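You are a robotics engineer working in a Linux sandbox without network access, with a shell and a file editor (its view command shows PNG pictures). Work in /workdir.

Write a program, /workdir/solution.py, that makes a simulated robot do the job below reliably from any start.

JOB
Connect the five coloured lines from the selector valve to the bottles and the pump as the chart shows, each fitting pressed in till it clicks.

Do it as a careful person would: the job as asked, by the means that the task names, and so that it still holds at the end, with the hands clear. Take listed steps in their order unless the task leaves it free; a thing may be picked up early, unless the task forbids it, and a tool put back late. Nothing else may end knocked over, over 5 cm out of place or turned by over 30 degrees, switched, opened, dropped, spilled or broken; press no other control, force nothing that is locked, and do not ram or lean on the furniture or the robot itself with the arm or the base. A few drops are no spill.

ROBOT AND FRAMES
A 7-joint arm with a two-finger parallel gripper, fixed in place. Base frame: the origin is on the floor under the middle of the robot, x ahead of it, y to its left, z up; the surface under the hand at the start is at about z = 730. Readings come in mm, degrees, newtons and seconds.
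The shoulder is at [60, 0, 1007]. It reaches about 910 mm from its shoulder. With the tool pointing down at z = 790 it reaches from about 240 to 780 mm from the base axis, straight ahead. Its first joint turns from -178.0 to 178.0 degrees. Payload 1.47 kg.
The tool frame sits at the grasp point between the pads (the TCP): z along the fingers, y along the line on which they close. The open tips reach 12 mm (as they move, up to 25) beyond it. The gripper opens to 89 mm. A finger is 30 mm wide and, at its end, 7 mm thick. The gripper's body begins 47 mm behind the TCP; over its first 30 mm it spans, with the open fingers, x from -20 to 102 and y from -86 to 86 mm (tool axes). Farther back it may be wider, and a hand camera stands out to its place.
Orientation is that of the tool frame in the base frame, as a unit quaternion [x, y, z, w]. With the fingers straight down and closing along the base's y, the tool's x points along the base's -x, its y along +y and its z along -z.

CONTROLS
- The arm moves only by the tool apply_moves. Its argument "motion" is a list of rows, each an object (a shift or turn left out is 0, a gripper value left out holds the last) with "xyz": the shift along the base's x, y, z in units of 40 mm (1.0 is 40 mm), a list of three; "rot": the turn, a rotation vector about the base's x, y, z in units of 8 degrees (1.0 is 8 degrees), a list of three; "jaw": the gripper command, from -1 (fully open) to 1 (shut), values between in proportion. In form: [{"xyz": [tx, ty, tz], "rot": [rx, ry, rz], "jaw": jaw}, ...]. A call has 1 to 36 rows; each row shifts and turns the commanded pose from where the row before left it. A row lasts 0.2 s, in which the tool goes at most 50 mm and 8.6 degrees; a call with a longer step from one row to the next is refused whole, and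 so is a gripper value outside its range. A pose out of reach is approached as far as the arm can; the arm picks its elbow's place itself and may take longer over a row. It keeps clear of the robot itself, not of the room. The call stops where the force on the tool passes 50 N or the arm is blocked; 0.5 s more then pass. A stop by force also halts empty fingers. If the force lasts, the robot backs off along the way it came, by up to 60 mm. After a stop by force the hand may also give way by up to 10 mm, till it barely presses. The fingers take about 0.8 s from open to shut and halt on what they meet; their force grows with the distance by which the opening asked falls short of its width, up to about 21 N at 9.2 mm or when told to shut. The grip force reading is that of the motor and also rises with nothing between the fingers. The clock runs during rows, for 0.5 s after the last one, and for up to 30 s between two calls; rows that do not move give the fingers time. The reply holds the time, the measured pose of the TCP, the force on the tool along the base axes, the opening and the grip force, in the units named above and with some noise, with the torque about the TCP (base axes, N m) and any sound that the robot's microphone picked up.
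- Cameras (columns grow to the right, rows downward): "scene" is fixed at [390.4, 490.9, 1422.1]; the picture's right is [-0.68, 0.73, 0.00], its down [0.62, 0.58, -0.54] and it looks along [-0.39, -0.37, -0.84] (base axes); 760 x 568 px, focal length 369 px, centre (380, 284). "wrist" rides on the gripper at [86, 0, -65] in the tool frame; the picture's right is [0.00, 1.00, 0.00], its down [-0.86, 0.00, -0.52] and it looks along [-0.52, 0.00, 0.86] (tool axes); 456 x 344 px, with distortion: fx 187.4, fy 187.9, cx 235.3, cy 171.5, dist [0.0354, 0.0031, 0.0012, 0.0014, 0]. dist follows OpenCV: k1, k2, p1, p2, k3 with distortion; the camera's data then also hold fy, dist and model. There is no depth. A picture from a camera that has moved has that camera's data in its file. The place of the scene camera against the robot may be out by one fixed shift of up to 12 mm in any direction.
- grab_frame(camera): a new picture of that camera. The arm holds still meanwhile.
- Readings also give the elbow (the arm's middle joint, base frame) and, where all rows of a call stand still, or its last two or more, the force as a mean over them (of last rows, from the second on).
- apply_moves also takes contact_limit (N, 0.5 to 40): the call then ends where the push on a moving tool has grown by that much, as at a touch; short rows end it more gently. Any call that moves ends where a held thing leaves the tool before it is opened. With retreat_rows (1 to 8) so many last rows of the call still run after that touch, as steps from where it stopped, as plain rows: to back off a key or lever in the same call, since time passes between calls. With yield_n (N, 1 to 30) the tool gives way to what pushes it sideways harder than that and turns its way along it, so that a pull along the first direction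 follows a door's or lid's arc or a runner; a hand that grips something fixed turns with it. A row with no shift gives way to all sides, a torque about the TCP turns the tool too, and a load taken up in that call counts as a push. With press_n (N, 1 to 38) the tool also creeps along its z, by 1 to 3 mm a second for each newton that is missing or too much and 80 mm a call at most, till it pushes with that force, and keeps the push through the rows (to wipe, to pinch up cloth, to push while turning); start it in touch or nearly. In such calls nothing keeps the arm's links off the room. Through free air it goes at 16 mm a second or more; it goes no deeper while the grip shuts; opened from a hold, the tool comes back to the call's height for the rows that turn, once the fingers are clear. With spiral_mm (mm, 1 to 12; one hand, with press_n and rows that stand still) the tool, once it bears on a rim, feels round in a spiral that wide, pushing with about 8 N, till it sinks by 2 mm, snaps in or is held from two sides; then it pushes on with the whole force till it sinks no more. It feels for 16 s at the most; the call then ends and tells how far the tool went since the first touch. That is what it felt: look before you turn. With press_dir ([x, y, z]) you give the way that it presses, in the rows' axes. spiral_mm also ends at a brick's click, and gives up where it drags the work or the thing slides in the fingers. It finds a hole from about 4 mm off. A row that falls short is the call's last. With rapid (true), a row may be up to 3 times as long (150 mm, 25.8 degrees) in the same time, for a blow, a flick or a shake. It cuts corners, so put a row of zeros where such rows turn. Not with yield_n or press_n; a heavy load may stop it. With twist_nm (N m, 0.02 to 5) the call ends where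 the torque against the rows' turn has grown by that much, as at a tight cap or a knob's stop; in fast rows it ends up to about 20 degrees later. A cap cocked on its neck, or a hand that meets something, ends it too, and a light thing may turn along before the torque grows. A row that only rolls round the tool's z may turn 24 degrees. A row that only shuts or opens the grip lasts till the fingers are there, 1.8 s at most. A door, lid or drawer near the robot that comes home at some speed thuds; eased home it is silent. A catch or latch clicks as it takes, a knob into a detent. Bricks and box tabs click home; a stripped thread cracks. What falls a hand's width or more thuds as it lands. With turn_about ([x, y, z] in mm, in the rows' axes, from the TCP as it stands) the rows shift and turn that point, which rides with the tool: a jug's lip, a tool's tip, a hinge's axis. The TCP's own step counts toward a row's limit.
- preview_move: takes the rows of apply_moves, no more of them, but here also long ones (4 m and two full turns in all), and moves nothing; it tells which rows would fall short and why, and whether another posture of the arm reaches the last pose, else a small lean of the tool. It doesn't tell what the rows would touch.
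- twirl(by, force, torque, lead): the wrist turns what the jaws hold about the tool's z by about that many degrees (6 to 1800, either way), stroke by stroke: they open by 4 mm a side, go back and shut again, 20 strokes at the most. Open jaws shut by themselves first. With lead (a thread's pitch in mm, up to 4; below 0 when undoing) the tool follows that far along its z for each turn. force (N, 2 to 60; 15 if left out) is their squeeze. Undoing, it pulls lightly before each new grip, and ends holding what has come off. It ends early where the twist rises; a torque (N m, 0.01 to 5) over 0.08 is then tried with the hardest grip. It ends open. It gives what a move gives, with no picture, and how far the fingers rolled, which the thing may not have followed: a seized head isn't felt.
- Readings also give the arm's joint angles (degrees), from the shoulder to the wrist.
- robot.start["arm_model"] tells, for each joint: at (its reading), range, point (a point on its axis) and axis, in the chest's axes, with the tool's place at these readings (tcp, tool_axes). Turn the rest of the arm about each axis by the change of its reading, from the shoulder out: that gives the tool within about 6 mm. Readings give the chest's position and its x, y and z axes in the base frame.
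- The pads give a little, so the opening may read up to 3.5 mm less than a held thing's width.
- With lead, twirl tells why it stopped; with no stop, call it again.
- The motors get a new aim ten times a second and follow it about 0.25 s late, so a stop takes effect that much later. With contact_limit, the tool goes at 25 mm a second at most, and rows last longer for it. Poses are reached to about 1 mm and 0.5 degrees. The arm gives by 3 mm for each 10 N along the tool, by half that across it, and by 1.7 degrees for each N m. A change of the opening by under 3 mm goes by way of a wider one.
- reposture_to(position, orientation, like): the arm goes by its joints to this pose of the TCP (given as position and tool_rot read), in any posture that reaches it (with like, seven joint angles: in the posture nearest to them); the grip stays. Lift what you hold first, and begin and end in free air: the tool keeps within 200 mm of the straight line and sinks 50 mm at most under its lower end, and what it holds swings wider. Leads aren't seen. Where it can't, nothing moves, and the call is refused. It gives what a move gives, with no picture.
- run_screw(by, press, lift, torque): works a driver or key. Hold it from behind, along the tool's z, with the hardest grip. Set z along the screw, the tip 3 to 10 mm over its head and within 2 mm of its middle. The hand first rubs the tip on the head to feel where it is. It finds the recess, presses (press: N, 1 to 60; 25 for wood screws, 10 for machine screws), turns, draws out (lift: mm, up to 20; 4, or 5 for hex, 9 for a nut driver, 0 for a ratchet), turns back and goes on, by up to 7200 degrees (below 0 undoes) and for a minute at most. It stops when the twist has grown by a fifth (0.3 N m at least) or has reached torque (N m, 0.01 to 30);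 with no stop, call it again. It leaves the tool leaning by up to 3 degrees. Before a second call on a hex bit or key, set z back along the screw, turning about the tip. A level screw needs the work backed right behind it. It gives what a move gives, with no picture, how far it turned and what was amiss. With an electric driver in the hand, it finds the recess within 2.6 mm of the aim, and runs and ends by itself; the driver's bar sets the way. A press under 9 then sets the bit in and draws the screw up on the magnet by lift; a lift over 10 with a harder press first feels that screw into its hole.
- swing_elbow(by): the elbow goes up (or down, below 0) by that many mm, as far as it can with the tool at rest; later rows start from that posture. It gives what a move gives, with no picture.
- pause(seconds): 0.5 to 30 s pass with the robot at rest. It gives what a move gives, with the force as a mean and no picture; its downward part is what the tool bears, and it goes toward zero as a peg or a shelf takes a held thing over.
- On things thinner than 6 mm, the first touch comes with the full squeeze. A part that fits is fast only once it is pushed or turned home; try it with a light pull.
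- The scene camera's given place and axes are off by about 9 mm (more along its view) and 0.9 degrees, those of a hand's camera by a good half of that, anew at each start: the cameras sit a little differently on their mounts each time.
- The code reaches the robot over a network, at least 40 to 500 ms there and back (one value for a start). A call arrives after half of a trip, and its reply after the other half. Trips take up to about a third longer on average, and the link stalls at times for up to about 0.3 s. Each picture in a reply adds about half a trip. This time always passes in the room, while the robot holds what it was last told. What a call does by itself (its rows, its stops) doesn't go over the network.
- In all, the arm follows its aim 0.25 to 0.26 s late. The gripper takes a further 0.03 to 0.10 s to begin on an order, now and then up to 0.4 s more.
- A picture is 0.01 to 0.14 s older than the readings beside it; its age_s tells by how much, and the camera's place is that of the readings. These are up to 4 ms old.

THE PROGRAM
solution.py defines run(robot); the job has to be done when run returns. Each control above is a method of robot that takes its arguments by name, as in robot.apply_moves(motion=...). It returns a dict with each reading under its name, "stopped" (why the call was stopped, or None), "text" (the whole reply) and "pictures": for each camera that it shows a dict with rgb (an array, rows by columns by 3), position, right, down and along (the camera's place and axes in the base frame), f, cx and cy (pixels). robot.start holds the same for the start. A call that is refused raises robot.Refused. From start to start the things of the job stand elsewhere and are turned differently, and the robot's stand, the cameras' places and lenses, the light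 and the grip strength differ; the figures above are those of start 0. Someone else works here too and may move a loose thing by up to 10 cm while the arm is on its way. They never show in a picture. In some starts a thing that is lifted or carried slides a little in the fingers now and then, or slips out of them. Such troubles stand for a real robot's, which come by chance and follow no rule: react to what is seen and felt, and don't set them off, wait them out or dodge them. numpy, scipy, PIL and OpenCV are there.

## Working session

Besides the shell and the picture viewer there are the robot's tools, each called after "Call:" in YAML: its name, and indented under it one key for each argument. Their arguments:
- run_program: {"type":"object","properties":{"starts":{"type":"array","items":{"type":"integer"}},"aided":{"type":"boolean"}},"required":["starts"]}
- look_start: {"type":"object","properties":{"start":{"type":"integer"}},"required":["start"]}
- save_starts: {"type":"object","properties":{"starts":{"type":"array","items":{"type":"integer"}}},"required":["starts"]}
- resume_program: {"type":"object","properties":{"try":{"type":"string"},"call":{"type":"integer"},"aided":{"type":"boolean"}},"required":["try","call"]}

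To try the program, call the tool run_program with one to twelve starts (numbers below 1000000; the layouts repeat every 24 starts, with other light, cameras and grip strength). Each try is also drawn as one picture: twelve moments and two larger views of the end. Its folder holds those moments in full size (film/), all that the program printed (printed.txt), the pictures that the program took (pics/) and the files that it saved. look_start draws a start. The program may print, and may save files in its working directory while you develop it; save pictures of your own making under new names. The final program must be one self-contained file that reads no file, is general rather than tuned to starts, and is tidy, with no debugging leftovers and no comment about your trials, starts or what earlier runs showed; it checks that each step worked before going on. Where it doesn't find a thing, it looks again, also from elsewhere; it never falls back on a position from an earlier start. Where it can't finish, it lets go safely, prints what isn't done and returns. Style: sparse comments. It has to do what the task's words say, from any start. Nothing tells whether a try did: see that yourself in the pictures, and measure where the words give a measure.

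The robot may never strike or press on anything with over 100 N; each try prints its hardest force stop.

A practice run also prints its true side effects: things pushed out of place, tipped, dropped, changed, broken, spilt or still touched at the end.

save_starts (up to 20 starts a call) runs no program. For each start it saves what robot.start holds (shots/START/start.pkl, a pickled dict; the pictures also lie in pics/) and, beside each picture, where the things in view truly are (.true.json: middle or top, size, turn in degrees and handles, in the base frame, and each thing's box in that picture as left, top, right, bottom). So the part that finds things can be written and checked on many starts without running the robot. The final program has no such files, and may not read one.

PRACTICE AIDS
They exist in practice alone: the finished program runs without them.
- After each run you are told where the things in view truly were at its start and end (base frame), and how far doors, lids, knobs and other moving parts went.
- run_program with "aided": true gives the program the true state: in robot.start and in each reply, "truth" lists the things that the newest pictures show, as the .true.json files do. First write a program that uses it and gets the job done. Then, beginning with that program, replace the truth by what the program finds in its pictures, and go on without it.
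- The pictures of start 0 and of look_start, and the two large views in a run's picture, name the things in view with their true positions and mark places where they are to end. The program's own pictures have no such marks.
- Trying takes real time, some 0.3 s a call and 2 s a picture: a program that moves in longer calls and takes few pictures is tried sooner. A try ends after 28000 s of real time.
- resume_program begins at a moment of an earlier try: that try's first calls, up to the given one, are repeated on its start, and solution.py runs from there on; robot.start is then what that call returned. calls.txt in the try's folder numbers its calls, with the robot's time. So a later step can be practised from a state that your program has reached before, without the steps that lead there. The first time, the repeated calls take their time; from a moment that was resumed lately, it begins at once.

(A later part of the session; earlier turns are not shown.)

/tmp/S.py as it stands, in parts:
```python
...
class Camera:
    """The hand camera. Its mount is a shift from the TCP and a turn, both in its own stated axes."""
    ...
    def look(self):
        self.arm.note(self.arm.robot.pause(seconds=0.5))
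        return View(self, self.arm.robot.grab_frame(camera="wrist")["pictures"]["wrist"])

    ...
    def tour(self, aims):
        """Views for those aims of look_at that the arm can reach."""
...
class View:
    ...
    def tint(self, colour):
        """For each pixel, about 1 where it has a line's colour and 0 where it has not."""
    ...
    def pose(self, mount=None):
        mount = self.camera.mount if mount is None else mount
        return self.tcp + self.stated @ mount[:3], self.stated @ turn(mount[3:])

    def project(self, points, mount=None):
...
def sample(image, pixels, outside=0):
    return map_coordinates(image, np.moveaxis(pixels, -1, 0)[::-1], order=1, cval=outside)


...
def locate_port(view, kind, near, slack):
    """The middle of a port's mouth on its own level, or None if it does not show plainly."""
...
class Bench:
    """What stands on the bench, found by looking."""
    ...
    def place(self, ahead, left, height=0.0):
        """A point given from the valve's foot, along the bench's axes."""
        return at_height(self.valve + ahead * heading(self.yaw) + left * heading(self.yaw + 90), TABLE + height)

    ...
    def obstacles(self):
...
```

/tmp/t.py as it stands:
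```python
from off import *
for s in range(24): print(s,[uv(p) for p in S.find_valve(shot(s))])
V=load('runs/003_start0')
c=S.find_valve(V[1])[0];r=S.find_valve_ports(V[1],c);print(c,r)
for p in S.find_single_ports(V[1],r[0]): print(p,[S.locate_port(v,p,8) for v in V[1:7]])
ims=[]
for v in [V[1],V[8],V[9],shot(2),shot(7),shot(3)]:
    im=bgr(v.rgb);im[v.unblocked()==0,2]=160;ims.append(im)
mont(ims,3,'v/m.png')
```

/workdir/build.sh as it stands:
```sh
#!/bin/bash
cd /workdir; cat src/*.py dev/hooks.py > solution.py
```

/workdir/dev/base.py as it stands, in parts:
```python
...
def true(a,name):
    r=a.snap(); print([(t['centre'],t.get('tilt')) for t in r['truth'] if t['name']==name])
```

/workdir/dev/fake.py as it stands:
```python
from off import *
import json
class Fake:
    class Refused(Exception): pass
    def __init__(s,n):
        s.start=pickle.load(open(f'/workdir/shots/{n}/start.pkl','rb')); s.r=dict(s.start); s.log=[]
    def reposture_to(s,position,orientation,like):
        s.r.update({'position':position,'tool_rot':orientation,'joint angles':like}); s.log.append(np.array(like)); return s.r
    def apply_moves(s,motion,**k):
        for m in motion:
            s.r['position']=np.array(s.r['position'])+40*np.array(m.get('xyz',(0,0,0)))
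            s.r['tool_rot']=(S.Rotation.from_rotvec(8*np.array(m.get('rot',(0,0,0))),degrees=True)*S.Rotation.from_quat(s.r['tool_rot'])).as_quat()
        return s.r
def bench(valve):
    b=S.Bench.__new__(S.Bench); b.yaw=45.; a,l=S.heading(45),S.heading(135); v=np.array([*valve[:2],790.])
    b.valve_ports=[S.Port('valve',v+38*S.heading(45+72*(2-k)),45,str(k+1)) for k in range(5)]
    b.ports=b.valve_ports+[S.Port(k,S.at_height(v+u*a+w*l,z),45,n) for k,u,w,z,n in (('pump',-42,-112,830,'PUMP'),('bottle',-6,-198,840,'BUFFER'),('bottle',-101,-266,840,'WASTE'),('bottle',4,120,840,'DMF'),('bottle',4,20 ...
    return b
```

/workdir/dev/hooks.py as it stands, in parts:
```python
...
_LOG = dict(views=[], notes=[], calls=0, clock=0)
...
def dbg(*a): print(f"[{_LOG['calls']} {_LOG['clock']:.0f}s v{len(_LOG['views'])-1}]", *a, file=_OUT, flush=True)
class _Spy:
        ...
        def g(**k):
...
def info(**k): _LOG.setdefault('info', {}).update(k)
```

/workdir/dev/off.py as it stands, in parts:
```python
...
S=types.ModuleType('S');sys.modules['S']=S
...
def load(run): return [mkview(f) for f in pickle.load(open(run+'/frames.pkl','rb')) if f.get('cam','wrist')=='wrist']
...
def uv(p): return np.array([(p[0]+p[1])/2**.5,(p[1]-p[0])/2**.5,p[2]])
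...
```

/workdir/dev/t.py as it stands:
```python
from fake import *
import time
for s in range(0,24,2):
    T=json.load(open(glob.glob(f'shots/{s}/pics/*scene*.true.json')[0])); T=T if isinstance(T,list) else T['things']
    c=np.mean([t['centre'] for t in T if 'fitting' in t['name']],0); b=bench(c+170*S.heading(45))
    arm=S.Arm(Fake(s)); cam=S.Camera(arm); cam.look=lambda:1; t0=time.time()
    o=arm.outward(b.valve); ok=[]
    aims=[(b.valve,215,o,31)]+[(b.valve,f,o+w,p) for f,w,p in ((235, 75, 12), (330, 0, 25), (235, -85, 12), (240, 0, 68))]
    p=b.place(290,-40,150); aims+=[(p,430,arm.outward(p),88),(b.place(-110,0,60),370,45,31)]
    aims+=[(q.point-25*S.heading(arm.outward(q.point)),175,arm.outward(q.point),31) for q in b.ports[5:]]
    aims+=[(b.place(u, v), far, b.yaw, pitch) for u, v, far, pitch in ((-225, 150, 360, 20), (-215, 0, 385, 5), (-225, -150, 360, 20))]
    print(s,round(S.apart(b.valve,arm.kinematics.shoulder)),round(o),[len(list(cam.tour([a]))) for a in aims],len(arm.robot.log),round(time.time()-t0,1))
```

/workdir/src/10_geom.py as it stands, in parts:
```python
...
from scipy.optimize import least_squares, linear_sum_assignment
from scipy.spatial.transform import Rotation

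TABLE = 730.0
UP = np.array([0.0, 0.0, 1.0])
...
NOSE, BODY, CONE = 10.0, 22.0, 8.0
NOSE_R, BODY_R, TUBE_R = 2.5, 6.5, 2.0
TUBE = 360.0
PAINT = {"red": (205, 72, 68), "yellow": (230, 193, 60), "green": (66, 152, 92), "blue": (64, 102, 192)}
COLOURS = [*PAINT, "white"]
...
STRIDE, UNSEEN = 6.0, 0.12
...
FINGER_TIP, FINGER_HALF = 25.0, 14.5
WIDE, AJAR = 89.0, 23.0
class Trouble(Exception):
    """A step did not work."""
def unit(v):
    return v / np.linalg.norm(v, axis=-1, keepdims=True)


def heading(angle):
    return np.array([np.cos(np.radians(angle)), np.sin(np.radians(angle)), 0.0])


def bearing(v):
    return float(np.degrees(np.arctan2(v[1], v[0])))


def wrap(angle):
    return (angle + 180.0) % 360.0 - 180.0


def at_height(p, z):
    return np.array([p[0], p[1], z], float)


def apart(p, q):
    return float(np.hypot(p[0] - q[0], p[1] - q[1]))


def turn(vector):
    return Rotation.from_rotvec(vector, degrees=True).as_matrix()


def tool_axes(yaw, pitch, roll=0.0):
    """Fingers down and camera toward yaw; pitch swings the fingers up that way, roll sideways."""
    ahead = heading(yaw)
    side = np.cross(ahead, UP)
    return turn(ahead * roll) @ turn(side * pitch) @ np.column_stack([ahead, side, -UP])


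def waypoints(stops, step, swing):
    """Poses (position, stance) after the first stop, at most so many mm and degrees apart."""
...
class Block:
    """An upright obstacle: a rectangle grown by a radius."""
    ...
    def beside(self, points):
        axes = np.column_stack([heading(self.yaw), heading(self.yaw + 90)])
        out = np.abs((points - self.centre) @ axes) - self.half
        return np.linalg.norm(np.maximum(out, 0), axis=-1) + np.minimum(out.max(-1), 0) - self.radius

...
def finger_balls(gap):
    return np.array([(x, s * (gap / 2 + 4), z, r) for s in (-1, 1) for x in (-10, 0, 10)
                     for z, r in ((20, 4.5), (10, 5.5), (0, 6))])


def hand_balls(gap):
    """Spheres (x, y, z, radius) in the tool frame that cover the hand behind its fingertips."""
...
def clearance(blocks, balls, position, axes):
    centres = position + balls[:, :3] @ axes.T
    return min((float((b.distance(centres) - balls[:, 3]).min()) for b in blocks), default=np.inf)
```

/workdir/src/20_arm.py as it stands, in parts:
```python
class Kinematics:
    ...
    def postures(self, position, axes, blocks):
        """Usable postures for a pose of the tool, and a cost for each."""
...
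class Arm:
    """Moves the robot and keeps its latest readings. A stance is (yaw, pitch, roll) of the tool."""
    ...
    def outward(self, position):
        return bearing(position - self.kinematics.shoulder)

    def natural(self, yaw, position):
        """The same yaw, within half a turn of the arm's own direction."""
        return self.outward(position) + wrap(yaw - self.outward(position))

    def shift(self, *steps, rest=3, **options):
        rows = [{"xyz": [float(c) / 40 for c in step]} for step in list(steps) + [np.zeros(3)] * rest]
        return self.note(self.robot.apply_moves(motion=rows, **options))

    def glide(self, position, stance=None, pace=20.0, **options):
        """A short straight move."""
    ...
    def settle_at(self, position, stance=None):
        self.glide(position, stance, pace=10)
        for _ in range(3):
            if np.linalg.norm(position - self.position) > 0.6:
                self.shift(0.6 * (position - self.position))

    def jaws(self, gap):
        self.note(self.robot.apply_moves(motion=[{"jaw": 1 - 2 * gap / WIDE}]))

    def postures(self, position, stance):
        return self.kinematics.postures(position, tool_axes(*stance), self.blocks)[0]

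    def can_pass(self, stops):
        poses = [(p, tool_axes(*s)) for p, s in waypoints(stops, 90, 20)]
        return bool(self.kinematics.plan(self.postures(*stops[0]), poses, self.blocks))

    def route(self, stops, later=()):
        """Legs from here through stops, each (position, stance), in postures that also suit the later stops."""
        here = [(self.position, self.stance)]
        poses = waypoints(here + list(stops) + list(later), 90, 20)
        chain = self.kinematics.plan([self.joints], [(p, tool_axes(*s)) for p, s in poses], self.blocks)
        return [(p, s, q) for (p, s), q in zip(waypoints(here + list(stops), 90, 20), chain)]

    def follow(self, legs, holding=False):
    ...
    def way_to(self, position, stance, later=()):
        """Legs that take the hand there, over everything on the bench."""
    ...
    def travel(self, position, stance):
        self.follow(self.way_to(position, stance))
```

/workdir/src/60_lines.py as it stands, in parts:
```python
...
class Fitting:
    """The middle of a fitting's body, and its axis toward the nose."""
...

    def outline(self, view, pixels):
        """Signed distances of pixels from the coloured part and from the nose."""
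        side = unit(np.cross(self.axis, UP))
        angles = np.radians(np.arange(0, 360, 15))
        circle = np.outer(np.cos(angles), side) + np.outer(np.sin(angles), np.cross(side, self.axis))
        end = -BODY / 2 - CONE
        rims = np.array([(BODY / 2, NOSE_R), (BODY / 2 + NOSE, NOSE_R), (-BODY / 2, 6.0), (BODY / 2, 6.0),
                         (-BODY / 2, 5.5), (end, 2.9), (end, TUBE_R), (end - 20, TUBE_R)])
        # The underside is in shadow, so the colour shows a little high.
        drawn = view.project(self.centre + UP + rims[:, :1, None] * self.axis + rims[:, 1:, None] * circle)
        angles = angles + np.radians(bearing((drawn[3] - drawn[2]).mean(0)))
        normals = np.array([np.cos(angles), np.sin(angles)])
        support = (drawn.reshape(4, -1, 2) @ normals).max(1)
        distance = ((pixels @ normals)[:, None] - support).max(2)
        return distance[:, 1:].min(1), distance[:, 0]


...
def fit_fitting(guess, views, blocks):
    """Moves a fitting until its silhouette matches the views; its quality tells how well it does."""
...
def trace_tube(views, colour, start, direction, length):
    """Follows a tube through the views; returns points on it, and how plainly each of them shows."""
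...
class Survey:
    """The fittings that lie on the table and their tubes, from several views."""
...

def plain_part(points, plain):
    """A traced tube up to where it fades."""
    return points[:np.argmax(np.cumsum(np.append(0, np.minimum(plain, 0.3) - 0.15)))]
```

```bash
cd /workdir && cp src/90_run.py dev/survey_run.py && python3 - <<'E'
p='src/10_geom.py';s=open(p).read()
s=s.replace('''TUBE = 360.0
''','''
# A tube runs straight for STUB from a fitting's middle. From there it drags the other fitting
# along when that is farther than TAUT, and pushes it away when it is nearer than SLACK.
TUBE, STUB, TAUT, SLACK = 360.0, 40.0, 360.0, 300.0
''')
s=s.replace('''    return np.array([np.cos(np.radians(angle)), np.sin(np.radians(angle)), 0.0])''','''    return np.stack([np.cos(np.radians(angle)), np.sin(np.radians(angle)), np.zeros_like(angle, float)], -1)''')
s=s.replace("return float(np.degrees(np.arctan2(v[1], v[0])))","return np.degrees(np.arctan2(v[..., 1], v[..., 0]))")
s=s.replace("return np.array([p[0], p[1], z], float)","return p * (1, 1, 0) + z * UP")
s=s.replace("return float(np.hypot(p[0] - q[0], p[1] - q[1]))","return np.linalg.norm((p - q)[..., :2], axis=-1)")
open(p,'w').write(s)

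p='src/60_lines.py';s=open(p).read()
s=s.replace('''    def outline(self''','''    def in_tool(self, position, axes):
        return Fitting(self.colour, (self.centre - position) @ axes, self.axis @ axes)

    def in_room(self, position, axes):
        return Fitting(self.colour, position + axes @ self.centre, axes @ self.axis)

    def outline(self''')
s=s.replace('''

def plain_part''','''
    def others(self, colour):
        """Points on the tubes of the other colours, where they are down on the table."""
        points = np.vstack([np.zeros((1, 3))] + [tube for c, tube in self.tubes.items() if c != colour])
        return points[points[:, 2] < TABLE + 22]

    def clutter(self, fitting):
        """The other fittings, as obstacles."""
        return [Block(f.centre, f.centre[2] + BODY_R, 4.5, (15, 0), bearing(f.axis))
                for ends in self.fittings.values() for f in ends if f is not fitting]

    def cover(self, colour, points):
        """How strongly another line's colour shows on top of these points."""
        def shown(c):
            return np.median([sample(view.tint(c), view.project(points)) for view in self.views], 0)

        return max((shown(other) - shown(colour)).max(initial=0) for other in self.tubes)


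def plain_part''')
open(p,'w').write(s)
E
cat > src/75_plan.py <<'E'
def grasp_pose(fitting, lean):
    """The pads on the body's sides, behind its shoulder and clear of the table; camera on the tube's side."""
    stance = np.array([bearing(-fitting.axis), np.clip(fitting.dip - lean, -26, 10), 0.0])
    axes = tool_axes(*stance)
    corners = np.array([(-FINGER_HALF, 0, FINGER_TIP), (FINGER_HALF, 0, FINGER_TIP)]) @ axes.T
    normal = unit(UP - fitting.axis * fitting.axis[2])
    position = fitting.centre + fitting.axis * (BODY / 2 - 2.5) - 5 * normal - corners[0]
    return position + normal * max(TABLE + 0.5 - (position + corners)[:, 2].min(), 0) / normal[2], stance


def over_port(held, port, yaw, height):
    """The pose that holds the fitting upright with its tip that high over the port."""
    stance = np.array([yaw, np.degrees(np.arctan2(-held.axis[0], held.axis[2])), 0.0])
    return port.point + height * UP - tool_axes(*stance) @ held.tip, stance


@dataclass(eq=False)
class Move:
    """A fitting, its port, how far the fingers lean from square to it, and the stops on the way."""
    fitting: Fitting
    port: Port
    lean: float
    stops: list
    cost: float
    landing: np.ndarray


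class Planner:
    """Chooses which fitting goes where, and by a way that leaves the line's other end easy to pick up."""

    def __init__(self, arm, bench, survey):
        self.arm, self.bench, self.survey = arm, bench, survey
        self.balls = np.vstack([finger_balls(AJAR), hand_balls(AJAR)])
        # Where the lines lie at first there is certainly table.
        lying = np.vstack(list(survey.tubes.values())) @ turn(bench.yaw * UP)
        low, high = np.percentile(lying, (1, 99), axis=0)
        self.zone = Block(turn(bench.yaw * UP) @ (low + high) / 2, TABLE, 0, (high - low)[:2] / 2 + (0, 30), bench.yaw)

    def room(self, position, stance, clutter=()):
        return clearance(self.arm.blocks + list(clutter), self.balls, position, tool_axes(*stance))

    def clear(self, stops, least=12):
        return all(self.room(*pose) > least for pose in waypoints(stops, 20, 8))

    def merit(self, colour, spots, anchor):
        """How well a fitting could be picked up at each spot, with its tube leading toward the anchor."""
        line = spots[:, None] + unit(at_height(anchor - spots, 0))[:, None] * np.array([0, 20, 70, 120])[:, None]
        tall = np.min([block.beside(line) for block in self.bench.blocks if block.top > TABLE + 20], 0)
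        margin = np.minimum((tall - (40, 45, 50, 30)).min(1), -self.zone.beside(spots) - 10)
        free = KDTree(self.survey.others(colour)[:, :2]).query(line[:, :2, :2])[0].min(1)
        return np.minimum(margin, 35 + 0.1 * margin) + 0.8 * np.minimum(free, 30)

    def best_spot(self, colour, anchor, distance):
        spots = at_height(anchor + distance * heading(np.arange(0, 360, 2)), TABLE + BODY_R)
        return spots[self.merit(colour, spots, anchor).argmax()]

    def grasp(self, fitting, leans, original=None):
        """The first of the leans that leaves the hand room, and a cost; the lean is None if none does."""
        poses = [grasp_pose(fitting, lean) for lean in leans]
        clutter = self.survey.clutter(original or fitting)
        rooms = [min(self.room(p + UP * h, s, clutter) for h in (0, 30, 60, 100)) for p, s in poses]
        best = int(np.argmax(np.minimum(rooms, 5)))
        body = fitting.centre + np.outer((-12, -6, 0, 6), fitting.axis)
        if rooms[best] < 1 or self.survey.cover(fitting.colour, body + BODY_R * UP) > 0.15 and not original:
            return None, np.inf
        position, stance = poses[best]
        heels = position + np.array([(10, y, FINGER_TIP) for y in (-16, -10, 10, 16)]) @ tool_axes(*stance).T
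        underfoot = apart(self.survey.others(fitting.colour)[:, None], heels).min() < 6
        return leans[best], 2 * max(8 - rooms[best], 0) + 12 * underfoot

    def plug_yaws(self, held, port):
        """Directions from which hand and arm can get at the port, best first."""
        blocks, rated = self.arm.blocks, []
        for yaw in self.bench.yaw + np.arange(-70, 36, 7):
            position, stance = over_port(held, port, yaw, -NOSE)
            axes = tool_axes(*stance)
            taller = [block for block in blocks if block.top > port.point[2] + 2]
            room = min(clearance(taller, finger_balls(AJAR), position, axes) + 3,
                       clearance(blocks, hand_balls(AJAR), position, axes))
            strain = self.arm.kinematics.postures(position, axes, blocks)[1] if room > 3 else []
            if len(strain):
                rated.append((min(strain) / 20 - min(room, 13) + 0.03 * abs(yaw - self.bench.yaw), yaw))
        return [yaw for _, yaw in sorted(rated)]

    def run_in(self, held, port):
        """The last stops before a port: the hand tips up in the arm's plane, then turns and comes in from the front."""
        for yaw, back in itertools.product(self.plug_yaws(held, port)[:5], (90, 60, 30, 0)):
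            end = over_port(held, port, yaw, 10)
            for lift in range(12, 140, 15):
                front = end[0] - back * heading(yaw) + lift * UP
                for pitch in (end[1][1], 58):
                    stops = [(front, np.array([self.arm.outward(front), min(pitch, end[1][1]), 0])), (front, end[1]), end]
                    if self.room(*stops[0]) > 12 and self.clear(stops[:2]) and self.arm.can_pass(stops):
                        return stops
        return []

    def towing(self, held, poses, spots, pinned):
        """Where the other end gets to as the hand goes through the poses, and how far it is dragged and pushed."""
        dragged = pushed = 0.0
        rise = np.degrees(np.arcsin(held.axis[2]))
        for position, stance in poses:
            slope = np.radians(stance[..., 1:2] + rise)
            bend = position - 15 * UP + STUB * (heading(stance[..., 0]) * np.cos(slope) + UP * np.sin(slope))
            bend = bend + FINGER_TIP * np.sin(np.radians(stance[..., 1:2])) * heading(stance[..., 0])
            height, distance = (bend - spots)[:, 2], apart(bend, spots)
            far, near = (np.sqrt(np.maximum(length ** 2 - height ** 2, 1)) for length in (TAUT, SLACK))
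            dragged, pushed = dragged + np.maximum(distance - far, 0), pushed + np.maximum(near - distance, 0)
            if not pinned:
                spots = spots + at_height(spots - bend, 0) * (np.clip(distance, near, far) / distance - 1)[:, None]
        return spots, dragged, pushed

    def move(self, fitting, port, partner):
        """The best way to take a fitting to a port; None if there is none."""
        arm, survey = self.arm, self.survey
        lean, cost = self.grasp(fitting, (20, 15) if port.kind == "valve" else (16, 10, 4))
        if lean is None:
            return None
        position, stance = grasp_pose(fitting, lean)
        stance[0] = arm.natural(stance[0], position)
        held = fitting.in_tool(position, tool_axes(*stance))
        run_in = self.run_in(held, port)
        if not run_in or not arm.postures(position, stance).size:
            return None
        lifted = (position + 45 * UP, stance)
        vias = np.array([self.bench.place(*p) for p in itertools.product(
            range(-320, -90, 35), range(-350, 351, 35), (80, 150, 220, 290, 350, 405))])
        vias = vias[np.abs(apart(vias, arm.kinematics.shoulder) - 510) < 210]
        stances = np.outer(arm.outward(vias), (1, 0, 0)) + (0, 10, 0)
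        stops = [lifted, (vias, stances)] + run_in
        poses = [(p + (q - p) * share, s + (t - s) * share) for (p, s), (q, t) in zip(stops, stops[1:])
                 for share in np.linspace(0.1, 1, 10)]
        costs = 0.05 * (vias[:, 2] - TABLE) + 0.02 * sum(np.linalg.norm(vias - p, axis=1) for p in (position, run_in[0][0]))
        if partner.plugged:
            spots, dragged, _ = self.towing(held, poses, np.tile(partner.point + 2 * STUB * UP, (len(vias), 1)), True)
            costs += dragged + np.maximum(np.linalg.norm(vias - partner.point, axis=1) - 280, 0)
        else:
            other = [f.centre for f in survey.fittings[fitting.colour] if f is not fitting]
            start = other[0] if other else np.vstack([fitting.centre, survey.tubes[fitting.colour]])[-1]
            spots, dragged, pushed = self.towing(held, poses, np.tile(at_height(start, TABLE + BODY_R), (len(vias), 1)), False)
            tube = vias + (spots - vias) * np.linspace(0.1, 0.9, 9)[:, None, None]
            snags = np.min([block.distance(tube) for block in self.bench.blocks], (0, 1)) < 15
            costs += 0.4 * pushed + 0.03 * dragged + 40 * snags - self.merit(fitting.colour, spots, port.point)
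            cost += 25 * (survey.cover(fitting.colour, survey.tubes[fitting.colour]) > 0.12) + 15 * (port.kind == "valve")
        for index in np.argsort(costs)[:60]:
            stops = [lifted, (vias[index], stances[index])] + run_in
            if self.clear(stops[:3], min(12, self.room(*lifted))) and arm.can_pass([(position, stance)] + stops):
                return Move(fitting, port, lean, stops, cost + costs[index], spots[index])
        return None

    def pinch(self, tube):
        """The last point of a tube at which the hand has room to pinch it, as its index and the pose."""
        for index in range(len(tube) - 8, 8, -2):
            point = tube[index] if tube[index, 2] > TABLE + 9 else at_height(tube[index], TABLE + TUBE_R)
            along = bearing(tube[index - 2] - tube[index + 2])
            for swing, pitch, back in itertools.product((0, 30, -30), (0, 20, -20, 40, -40), (0, 180)):
                stance = np.array([self.arm.natural(along + swing + back, point), pitch, 0.0])
                axes = tool_axes(*stance)
                corner = np.array([-np.sign(pitch) * FINGER_HALF, 0, FINGER_TIP])
                position = point - axes @ (corner * 0.6)
                position[2] = max(position[2], TABLE + 0.3 - axes[2] @ corner)
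                if self.clear([(position + 120 * UP, stance), (position, stance)], 3) and self.arm.postures(position, stance).size:
                    return index, position, stance
        raise Trouble("there is no room to get hold of the tube")


E
cat > src/80_hand.py <<'E'
class Hand:
    """Picks fittings up, presses them into ports and lays them down."""

    def __init__(self, arm, camera, planner):
        self.arm, self.camera, self.planner = arm, camera, planner
        self.held = None

    def pick(self, fitting, lean, later=()):
        arm, planner = self.arm, self.planner
        position, stance = grasp_pose(fitting, lean)
        arm.jaws(AJAR)
        arm.follow(arm.way_to(at_height(position + 60 * fitting.axis, TABLE + 190), stance * (1, 0, 0))
                   or arm.way_to(at_height(position, TABLE + 190), stance))
        info(step='over', colour=fitting.colour)
        views = [self.camera.look()]
        seen = fit_fitting(fitting, views, ())
        if seen.quality < 0.45 or apart(seen.centre, fitting.centre) > 8:
            raise Trouble("the fitting is no longer where it was seen")
        arm.follow(arm.way_to(position + 35 * UP, stance, later))
        info(step='pre')
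        views.append(self.camera.look())
        seen = fit_fitting(fitting, views, ())
        dbg('fresh', round(seen.quality, 2), seen.centre - fitting.centre, round(seen.dip), round(fitting.dip))
        if apart(seen.centre, fitting.centre) < 2:
            seen = fit_fitting(seen, views + planner.survey.views, planner.bench.blocks)
        if seen.quality < 0.45 or apart(seen.centre, fitting.centre) > 8 or planner.grasp(seen, [lean], fitting)[0] is None:
            raise Trouble("the fitting is no longer where it was seen")
        position, stance = grasp_pose(seen, lean)
        stance[0] = arm.stance[0] + wrap(stance[0] - arm.stance[0])
        if arm.glide(position + 5 * UP, stance, pace=8) or np.linalg.norm(arm.force) > 6:
            raise Trouble("the fingers came down on something")
        arm.settle_at(position, stance)
        dbg('touch', arm.position - position, arm.force)
        arm.jaws(0)
        dbg('grasp', arm.position - position, arm.force, arm.opening)
        held = seen.in_tool(arm.position, arm.axes)
        if abs(arm.opening - 2 * BODY_R) < 2:
            self.held = Fitting(held.colour, held.centre * (1, 0, 1), unit(held.axis * (1, 0, 1)))
            arm.glide(position + 25 * UP, pace=8)
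        self.check_grip()

    def check_grip(self):
        if abs(self.arm.opening - 2 * BODY_R) >= 2:
            raise Trouble("the fingers do not hold the fitting well")

    def plug(self, move):
        arm, port = self.arm, move.port
        self.pick(move.fitting, move.lean, move.stops)
        info(step='grasp'); self.camera.look()
        arm.follow(arm.route(move.stops[:-1], move.stops[-1:]), holding=True)
        self.check_grip()
        info(step='front', held=(self.held.centre, self.held.axis)); self.camera.look()
        yaw = move.stops[-1][1][0]
        if arm.glide(*over_port(self.held, port, yaw, 10), pace=12):
            raise Trouble("the hand was held up on its way")
        grid = [(1.5 * i, 1.7 * (j + i % 2 / 2)) for i in range(-4, 5) for j in range(-3, 3)]
        for along, across in sorted(grid, key=lambda g: np.hypot(g[0], 1.8 * g[1]))[:17]:
            if self.press(port, yaw, along * heading(yaw) + across * heading(yaw + 90)):
                break
        else:
            raise Trouble("the fitting did not go in")
        arm.jaws(AJAR)
        self.held, port.plugged = None, True
        arm.glide(arm.position - 60 * arm.axes[:, 2], pace=10)

    def press(self, port, yaw, offset):
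        """One try at the hole, step by step; true if the fitting clicked in and stands a light pull."""
        arm = self.arm
        position, stance = over_port(self.held, port, yaw, 0)
        arm.settle_at(position + offset + 2.5 * UP, stance)
        arm.sounds, idle, touched, trace = "", arm.force, None, []
        for _ in range(20):
            push = arm.force - idle
            stopped = arm.shift(np.array([0.2 * push[0], 0.2 * push[1], -2.0]))
            push, depth = arm.force - idle, position[2] - arm.position[2]
            trace.append((round(depth, 1), round(push[2], 1)))
            if touched is None and push[2] > 1.2:
                touched = depth
            on_rim = push[2] > 20 or (push[2] > 6.5 and depth - touched < 0.8)
            if stopped or on_rim or "snap" in arm.sounds or depth > NOSE + 5:
                break
        dbg('press', offset[:2], ' '.join(f'{a}/{b}' for a, b in trace), (arm.position - position)[:2], arm.opening)
        if "snap" in arm.sounds:
            seat = arm.position[2]
            self.ease(idle - 3.5 * UP)
            dbg('pull', arm.force - idle, round(arm.position[2] - seat, 1))
            if arm.position[2] < seat + 3.5:
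                self.ease(idle + 12 * UP)
                dbg('home', arm.force - idle, round(arm.position[2] - seat, 1))
                self.ease(idle + UP)
                return True
        self.ease(idle)
        arm.glide(at_height(arm.position, position[2] + 5), pace=6)
        self.check_grip()
        if stopped or touched is None or touched > NOSE - 1:
            raise Trouble("the fitting has shifted in the fingers")
        return False

    def ease(self, goal):
        """Moves until the force on the tool is about the goal."""
        for _ in range(8):
            excess = self.arm.force - goal
            if np.linalg.norm(excess) < 1.8:
                break
            self.arm.shift(np.clip(excess * (0.15, 0.15, 0.45), -5, 5))

    def lay_down(self, anchor, distance):
        """Puts the held fitting on a good spot that far from the line's other end."""
        arm, held = self.arm, self.held
        spot = self.planner.best_spot(held.colour, anchor, distance)
        stance = np.array([bearing(anchor - spot), -np.degrees(np.arcsin(held.axis[2])).clip(0, 20), 0.0])
        position = at_height(spot, TABLE + 6 - tool_axes(*stance)[2] @ (FINGER_HALF, 0, FINGER_TIP))
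        arm.travel(position + 40 * UP, stance)
        arm.glide(position, pace=6, contact_limit=8)
        self.let_go()

    def let_go(self):
        self.arm.jaws(AJAR)
        self.held = None
        self.arm.glide(self.arm.position + 40 * UP, pace=10)

    def fetch(self, colour, tube, distance):
        """Pinches a tube as near its far end as there is room, and brings that end to a good spot."""
        arm, anchor = self.arm, tube[0]
        index, position, stance = self.planner.pinch(tube)
        arm.jaws(AJAR)
        arm.travel(position + 30 * UP, stance)
        info(step='pinch'); self.camera.look()
        arm.glide(position, pace=6, contact_limit=10)
        arm.jaws(0)
        dbg('pinch', index, len(tube), position, stance, arm.opening, arm.force)
        if arm.opening < 1:
            raise Trouble("the fingers missed the tube")
        leash = index * STRIDE - 15
        loose = TUBE + STUB - leash
        spot = self.planner.best_spot(colour, anchor, distance)
        back = heading(bearing(anchor - spot))
        swing = wrap(bearing(spot - anchor) - bearing(tube[index + 2] - tube[index - 2]))
        turned = np.array([arm.stance[0] + swing, 0, 0])
        turned[0] = arm.outward(spot) + np.clip(turned[0] - arm.outward(spot), -150, 150)

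        def within_leash(point, height):
            rise = min(TABLE + height - anchor[2], 0.8 * leash)
            reach = min(apart(point, anchor), np.sqrt(max(leash ** 2 - rise ** 2, 0)))
            return anchor + reach * heading(bearing(point - anchor)) + rise * UP

        stops = [(within_leash(position, 130 + loose), arm.stance * (1, 0, 0)), (within_leash(spot, 130 + loose), turned)]
        for height in np.arange(35 + 0.3 * loose, 130 + loose, 15):
            low = (within_leash(spot + 0.7 * loose * back, height), turned)
            if self.planner.clear([stops[-1], low]):
                stops.append(low)
                break
        arm.glide(arm.position + 25 * UP, pace=8)
        arm.follow(arm.route(stops))
        self.let_go()


E
cat > src/90_run.py <<'E'
class Job:
    """Looks, does the next thing, and looks again until every line is connected."""

    def __init__(self, arm):
        self.arm, self.camera = arm, Camera(arm)
        self.bench = Bench(arm, self.camera)
        info(ports=[(p.kind, p.point, p.name) for p in self.bench.ports], yaw=self.bench.yaw)
        self.setbacks = dict.fromkeys(COLOURS, 0)
        survey = self.look_over()
        if not all(survey.fittings.values()):
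            survey = self.look_over(True)
        if not any(survey.fittings.values()):
            raise Trouble("the lines were not found")
        self.planner = Planner(arm, self.bench, survey)
        self.hand = Hand(arm, self.camera, self.planner)

    def ports(self, colour):
        return [port for port in self.bench.ports if port.colour == colour]

    def open_lines(self):
        return [colour for colour in COLOURS if not all(port.plugged for port in self.ports(colour))]

    def look_over(self, widely=False):
        bench = self.bench
        aims = [(-225, 150, 360, 20), (-215, 0, 385, 5), (-225, -150, 360, 20)]
        if (self.arm.position - bench.valve) @ heading(bench.yaw + 90) < 0:
            aims.reverse()
        if widely:
            aims += [(-200, -310, 400, 15), (-20, -170, 440, 28), (0, 50, 440, 28), (-120, 290, 420, 25)]
        info(step='overview', round=_LOG['calls'])
        views = list(self.camera.tour((bench.place(ahead, left), far, bench.yaw, pitch) for ahead, left, far, pitch in aims))
        if not views:
            raise Trouble("the arm cannot get to where it sees the bench")
        for port in bench.ports:
            if port.plugged and sum(locate_port(view, port.kind, port.point, 2) is not None for view in views) > 1:
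                dbg('UNPLUGGED', port)
                port.plugged = False
        self.arm.blocks = bench.blocks + [Block(port.point, port.point[2] + BODY + CONE, BODY_R)
                                          for port in bench.ports if port.plugged]
        free_ends = {colour: sum(not port.plugged for port in self.ports(colour)) for colour in self.open_lines()}
        return Survey(views, bench.place(-130, 0), bench.blocks, free_ends)

    def next_lines(self):
        """A line that is half done; else those whose valve ports are farthest back, since a fitting bars the way past it."""
        lines = [colour for colour in self.open_lines() if self.setbacks[colour] < 8]
        depth = {colour: self.ports(colour)[0].point @ heading(self.bench.yaw) for colour in lines}
        return ([colour for colour in lines if any(port.plugged for port in self.ports(colour))][:1]
                or [colour for colour in lines if depth[colour] > max(depth.values()) - 50])

    def anchor(self, colour, end):
        """What holds a line's other end in place, and how far from it this end likes to lie."""
        plugged = [port.point for port in self.ports(colour) if port.plugged]
        return (plugged[0], 285) if plugged else (end, TUBE)

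    def step(self, lines):
        planner, survey = self.planner, self.planner.survey
        moves = [planner.move(fitting, port, partner) for colour in lines for fitting in survey.fittings[colour]
                 for port, partner in itertools.permutations(self.ports(colour)) if not port.plugged]
        move = min(filter(None, moves), key=lambda m: m.cost + 10 * self.setbacks[m.fitting.colour], default=None)
        colour = move.fitting.colour if move else min(lines, key=self.setbacks.get)
        report(self, lines, moves, move)
        try:
            if move:
                self.hand.plug(move)
            else:
                self.setbacks[colour] += 1
                self.bring_out(colour)
        except Trouble as trouble:
            print(f"{colour} line: {trouble}")
            dbg('TROUBLE', trouble)
            self.setbacks[colour] += bool(move)
            if self.hand.held and self.arm.opening > 1:
                self.hand.lay_down(*self.anchor(colour, move.landing))
            else:
                self.hand.let_go()

    def bring_out(self, colour):
        """Pulls an end that cannot be grasped into the open, by its tube."""
        survey = self.planner.survey = self.look_over(True)
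        starts = [(port.point + (BODY + CONE) * UP, UP) for port in self.ports(colour) if port.plugged]
        starts += [(end.tail, -end.axis) for end in survey.fittings[colour]]
        starts += [(tube[-1], unit(tube[-3] - tube[-1])) for tube in [survey.tubes[colour]] if len(tube) > 3]
        if not starts:
            raise Trouble("it is nowhere to be seen")
        tube = plain_part(*trace_tube(survey.views, colour, *starts[0], TUBE + BODY))
        if len(tube) < 20:
            raise Trouble("its tube cannot be followed")
        self.hand.fetch(colour, tube, self.anchor(colour, tube[0])[1])

    def work(self):
        for _ in range(40):
            lines = self.next_lines()
            if not lines:
                break
            self.step(lines)
            self.planner.survey = self.look_over()


def run(robot):
    arm, job = Arm(robot), None
    try:
        job = Job(arm)
        job.work()
    except (Trouble, robot.Refused) as trouble:
        print(f"Stopped: {trouble}")
        arm.jaws(AJAR)
    left = job.open_lines() if job else COLOURS
    print(f"Not connected: the {', '.join(left)} line(s)." if left else "All five lines are connected.")
E
cat >> dev/hooks.py <<'E'
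def report(job, lines, moves, move):
    b = job.bench; uv = lambda p: ((np.array(p) - at_height(b.valve, TABLE)) @ turn(b.yaw * UP)).round().astype(int).tolist()
    s = job.planner.survey
    dbg('seen', {c: [(uv(f.centre), round(wrap(bearing(f.axis) - b.yaw)), round(f.dip), round(f.quality, 2)) for f in s.fittings[c]] for c in lines})
    if len(moves) > 1: dbg('costs', [(m.fitting.colour[0], uv(m.fitting.centre)[1], m.port.name, round(m.cost)) for m in moves if m], 'cover', {c: round(float(s.cover(c, s.tubes[c])), 2) for c in lines})
    if move:
        info(port=move.port.name)
        dbg('MOVE', move.fitting.colour, move.port.name, 'lean', move.lean, 'via', uv(move.stops[1][0]), 'front', uv(move.stops[2][0]), 'yaw', round(move.stops[-1][1][0] - b.yaw), 'landing', uv(move.landing))
E
./build.sh; cat > dev/tp.py <<'E'
from fake import *
import time,itertools
for s in eval(sys.argv[1]):
    T=json.load(open(glob.glob(f'shots/{s}/pics/*scene*.true.json')[0])); T=T if isinstance(T,list) else T['things']
    v=[t for t in T if 'valve' in t['name']]
    c=np.mean([t['centre'] for t in T if t['name']=='green fitting'],0); b=bench(v[0]['centre'] if v else c+85*S.heading(45)-12*S.heading(135))
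    for p,col in zip(b.ports,'blue red white yellow green white green yellow red blue'.split()): p.colour=col
    b.blocks=b.obstacles(); arm=S.Arm(Fake(s)); arm.blocks=b.blocks
    U=lambda p:((np.array(p)-S.at_height(b.valve,730))@S.turn(b.yaw*S.UP)).round().astype(int).tolist()
    sv=S.Survey.__new__(S.Survey); sv.fittings={};sv.tubes={}; sv.cover=lambda *a:0
    for col in S.COLOURS:
        P=[np.array(t['centre'],float) for t in T if t['name']==col+' fitting']
        sv.fittings[col]=[S.Fitting(col,p,S.heading(S.bearing(p-q))) for p,q in itertools.permutations(P)]
        sv.tubes[col]=np.linspace(P[0],P[-1],67)[3:-3]
    pl=S.Planner(arm,b,sv); t0=time.time(); print('start',s,U(arm.kinematics.shoulder))
    for tier in (['red','white','yellow'],['blue','green']):
        while tier:
            ms=[pl.move(f,p,q) for col in tier for f in sv.fittings[col] for p,q in itertools.permutations([p for p in b.ports if p.colour==col])]
            m=min(filter(None,ms),key=lambda m:m.cost); col=m.fitting.colour; tier.remove(col); m.port.plugged=True
            f=S.Fitting(col,m.landing,S.heading(S.bearing(m.landing-m.port.point))); sv.fittings[col]=[f]
            m2=pl.move(f,[p for p in b.ports if p.colour==col and not p.plugged][0],m.port)
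            d=lambda m:(m.port.name,round(m.cost),'via',U(m.stops[1][0]),'fr',U(m.stops[2][0]),round(m.stops[2][1][1]),'yaw',round(m.stops[-1][1][0]-45)) if m else [None]
            print(' ',col,sum(x is None for x in ms),U(m.fitting.centre)[:2],*d(m),'land',U(m.landing)[:2],'|',*d(m2))
            del sv.fittings[col],sv.tubes[col]
    print('  t',round(time.time()-t0,1))
E
python3 dev/tp.py "(0,3,16,19)"
```

```text
start 0 [-546, -321, 277]Traceback (most recent call last):
  File "/workdir/dev/tp.py", line 18, in <module>
    ms=[pl.move(f,p,q) for col in tier for f in sv.fittings[col] for p,q in itertools.permutations([p for p in b.ports if p.colour==col])]
        ~~~~~~~^^^^^^^
  File "/tmp/S.py", line 1078, in move
    costs += 0.4 * pushed + 0.03 * dragged + 40 * snags - self.merit(fitting.colour, spots, port.point)
                                                          ~~~~~~~~~~^^^^^^^^^^^^^^^^^^^^^^^^^^^^^^^^^^^
  File "/tmp/S.py", line 986, in merit
    free = KDTree(self.survey.others(colour)[:, :2]).query(line[:, :2, :2])[0].min(1)
           ^^^^^^
NameError: name 'KDTree' is not defined
```

```bash
cd /workdir && sed -i 's/^from scipy.spatial.transform/from scipy.spatial import KDTree\nfrom scipy.spatial.transform/' src/10_geom.py && python3 dev/tp.py "(0,3,16,19)"
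```

```text
start 0 [-546, -321, 277]
  red 4 [-255, 179] DMF -37 via [-180, 175, 80] fr [-109, 120, 165] 74 yaw 0 land [-205, -116] | 2 20 via [-145, -35, 80] fr [-101, 36, 117] 70 yaw 0
  white 4 [-191, 140] 3 -2 via [-320, 70, 80] fr [-75, 0, 117] 70 yaw 0 land [-183, -233] | None
  yellow 2 [-165, 202] 4 39 via [-110, 105, 80] fr [-98, -9, 117] 70 yaw -14 land [-188, -257] | None
  blue 4 [-127, 189] WATER -21 via [-320, 105, 290] fr [-101, 165, 165] 74 yaw 21 land [-187, -45] | 1 6 via [-145, 0, 80] fr [-142, 36, 117] 70 yaw -7Traceback (most recent call last):
  File "/workdir/dev/tp.py", line 19, in <module>
    m=min(filter(None,ms),key=lambda m:m.cost); col=m.fitting.colour; tier.remove(col); m.port.plugged=True
ValueError: min() iterable argument is empty
```

```bash
cd /workdir && sed -n '1,/pl=S.Planner/p' dev/tp.py > dev/t.py && cat >> dev/t.py <<'E'
    f=sv.fittings['yellow'][0]; p,st=S.grasp_pose(f,16); held=f.in_tool(p,S.tool_axes(*st))
    for port in b.ports[5:8]:
        ys=pl.plug_yaws(held,port); print(port.name,np.array(ys)-45,round(arm.outward(port.point)-45), len(pl.run_in(held,port)))
        for yaw in ys[:2]:
            end=S.over_port(held,port,yaw,10)
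            for back,lift in ((90,12),(30,27)):
                fr=end[0]-back*S.heading(yaw)+lift*S.UP
                stops=[(fr,np.array([arm.outward(fr),74,0])),(fr,end[1]),end]
                print('  ',yaw-45,back,round(pl.room(*stops[0])),[arm.postures(*w)[:1].round().astype(int).tolist() for w in stops])
E
python3 dev/t.py "(0,16)"
```

```text
start 0 [-546, -321, 277]
PUMP [-21. -28. -35. -42. -49. -56. -63. -70. -14.   0.  -7.   7.  35.  14.  28.  21.] 23 3
   -21.0 90 78 [[[61, 32, 16, 159, 0, -84, -9]], [[70, 15, 35, 139, -95, 78, 150]], [[60, 21, 31, 134, -108, 73, 149]]]
   -21.0 30 53 [[[53, 30, 19, 154, 1, -76, -10]], [[61, 14, 34, 137, -102, 73, 147]], [[60, 21, 31, 134, -108, 73, 149]]]
   -28.0 90 78 [[[61, 33, 17, 157, 1, -82, -10]], [[73, 21, 34, 131, -89, 85, 149]], [[63, 25, 31, 129, -101, 79, 147]]]
   -28.0 30 52 [[[54, 30, 20, 153, 2, -75, -10]], [[64, 19, 34, 131, -96, 80, 145]], [[63, 25, 31, 129, -101, 79, 147]]]
BUFFER [-28. -35. -42. -49. -21.  -7. -14.   0. -56.   7. -63. -70.] 13 3
   -28.0 90 59 [[[51, 29, 16, 159, 1, -82, -8]], [[58, 11, 35, 141, -98, 75, 149]], [[48, 19, 32, 135, -111, 70, 148]]]
   -28.0 30 51 [[[44, 28, 19, 153, 2, -74, -9]], [[50, 12, 34, 138, -105, 69, 146]], [[48, 19, 32, 135, -111, 70, 148]]]
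   -35.0 90 52 [[[51, 30, 17, 157, 1, -80, -9]], [[61, 18, 34, 134, -91, 82, 147]], [[51, 23, 32, 130, -104, 76, 146]]]
   -35.0 30 51 [[[44, 28, 20, 152, 2, -73, -10]], [[53, 17, 34, 132, -98, 77, 144]], [[51, 23, 32, 130, -104, 76, 146]]]
WASTE [-56. -49. -63. -70. -42. -28. -35. -21.  35.  28. -14.  -7.  21.   0.  14.] 7 3
   -56.0 90 73 [[], [[66, 20, 35, 130, -71, 96, 153]], [[52, 19, 35, 135, -82, 88, 152]]]
   -56.0 30 51 [[[35, 25, 24, 169, 1, -86, -10]], [[56, 15, 36, 134, -76, 90, 149]], [[52, 19, 35, 135, -82, 88, 152]]]
   -49.0 90 72 [[], [[64, 13, 36, 139, -74, 90, 153]], [[50, 14, 35, 141, -87, 82, 152]]]
   -49.0 30 51 [[[37, 25, 22, 170, 1, -87, -9]], [[53, 9, 37, 141, -81, 83, 149]], [[50, 14, 35, 141, -87, 82, 152]]]
start 16 [-550, -208, 277]
PUMP [-42. -49. -35. -56. -63. -70. -21. -14. -28.  35.  -7.  28.   0.  21.   7.  14.] 11 3
   -42.0 90 77 [[[52, 32, 15, 161, 0, -86, -8]], [[64, 20, 34, 133, -85, 87, 150]], [[52, 22, 32, 132, -97, 81, 149]]]
   -42.0 30 52 [[[44, 28, 17, 158, 1, -79, -8]], [[54, 17, 35, 133, -91, 82, 147]], [[52, 22, 32, 132, -97, 81, 149]]]
   -49.0 90 78 [[[52, 32, 16, 159, 0, -84, -9]], [[66, 26, 33, 124, -80, 93, 149]], [[54, 27, 32, 126, -91, 87, 148]]]
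   -49.0 30 52 [[[44, 29, 18, 157, 1, -78, -9]], [[57, 22, 34, 126, -86, 88, 146]], [[54, 27, 32, 126, -91, 87, 148]]]
BUFFER [-42. -49. -35. -21. -28. -14. -56.  -7. -63. -70.   7.   0.] 1 3
   -42.0 90 48 [[[40, 29, 16, 160, 1, -83, -8]], [[48, 12, 35, 141, -95, 77, 149]], [[37, 19, 32, 135, -108, 72, 148]]]
   -42.0 30 51 [[[33, 27, 18, 155, 2, -75, -9]], [[39, 12, 34, 138, -102, 71, 145]], [[37, 19, 32, 135, -108, 72, 148]]]
   -49.0 90 46 [[[40, 30, 17, 159, 1, -81, -8]], [[51, 19, 34, 132, -89, 84, 148]], [[40, 23, 32, 130, -101, 78, 146]]]
   -49.0 30 51 [[[33, 27, 19, 154, 2, -74, -9]], [[42, 17, 34, 131, -95, 79, 144]], [[40, 23, 32, 130, -101, 78, 146]]]
WASTE [-70. -63. -56. -42.  28.  35.  21. -49. -35.  14. -28.   7. -21.   0. -14.] -7 3
   -70.0 90 73 [[], [[51, 20, 35, 130, -71, 95, 152]], [[38, 19, 34, 135, -83, 88, 151]]]
   -70.0 30 51 [[[21, 25, 24, 168, 1, -85, -10]], [[41, 15, 36, 134, -77, 90, 148]], [[38, 19, 34, 135, -83, 88, 151]]]
   -63.0 90 72 [[], [[50, 13, 36, 139, -75, 89, 152]], [[35, 14, 35, 141, -88, 82, 152]]]
   -63.0 30 51 [[[23, 25, 21, 169, 1, -86, -9]], [[39, 9, 37, 141, -82, 83, 148]], [[35, 14, 35, 141, -88, 82, 152]]]
```

```bash
cd /workdir && sed -n '1,/pl=S.Planner/p' dev/tp.py > dev/t.py && cat >> dev/t.py <<'E'
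    f=min(sv.fittings['green'],key=lambda f:U(f.centre)[1]); p,st=S.grasp_pose(f,16); held=f.in_tool(p,S.tool_axes(*st))
    print(pl.grasp(f,(16,10,4)),U(f.centre))
    for port in b.ports[5:8]:
        ri=pl.run_in(held,port); print(port.name,[(U(a),(c-(45,0,0)).round()) for a,c in ri])
        via=b.place(-200,-200,150)
        stops=[(p+45*S.UP,st),(via,np.array([arm.outward(via),10,0]))]+ri
        for w in S.waypoints(stops,90,20)[3:]:
            P=arm.postures(*w); print('   ',U(w[0]),w[1].round(),[(len(Q),Q[np.abs(Q[:,2]).argmin()].round().astype(int).tolist()) for Q in (P[P[:,5]>0],P[P[:,5]<0]) if len(Q)])
        break
E
python3 dev/t.py "(0,)"
```

```text
start 0 [-546, -321, 277]
(None, inf) [-82, -188, 6]
PUMP [([-147, -72, 215], array([32., 58.,  0.])), ([-147, -72, 215], array([-21.,  74.,   0.])), ([-63, -104, 143], array([-21.,  74.,   0.]))]
    [-200, -200, 150] [64. 10.  0.] [(59, [64, -19, 0, 155, 0, 34, 0])]
    [-182, -157, 172] [69. 26.  0.] [(57, [69, -22, 0, 161, -1, 15, 2])]
    [-165, -114, 194] [73. 42.  0.] [(54, [66, -17, 0, 163, -31, -9, 25])]
    [-147, -72, 215] [77. 58.  0.] [(8, [98, -13, -22, 143, -171, 9, 166]), (47, [76, -5, 1, 164, 0, -37, 0])]
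    [-147, -72, 215] [59. 63.  0.] [(24, [82, -14, -1, 150, -132, 26, 144]), (32, [98, 5, 0, 158, 47, -51, -14])]
    [-147, -72, 215] [42. 69.  0.] [(25, [92, -9, 1, 150, -106, 50, 139])]
    [-147, -72, 215] [24. 74.  0.] [(27, [103, 3, 0, 140, -89, 71, 141])]
    [-105, -88, 179] [24. 74.  0.] [(28, [96, 10, 0, 138, -96, 67, 147])]
    [-63, -104, 143] [24. 74.  0.] [(31, [90, 18, 0, 133, -104, 64, 151]), (15, [76, 48, 23, 118, 70, -84, -22])]
```

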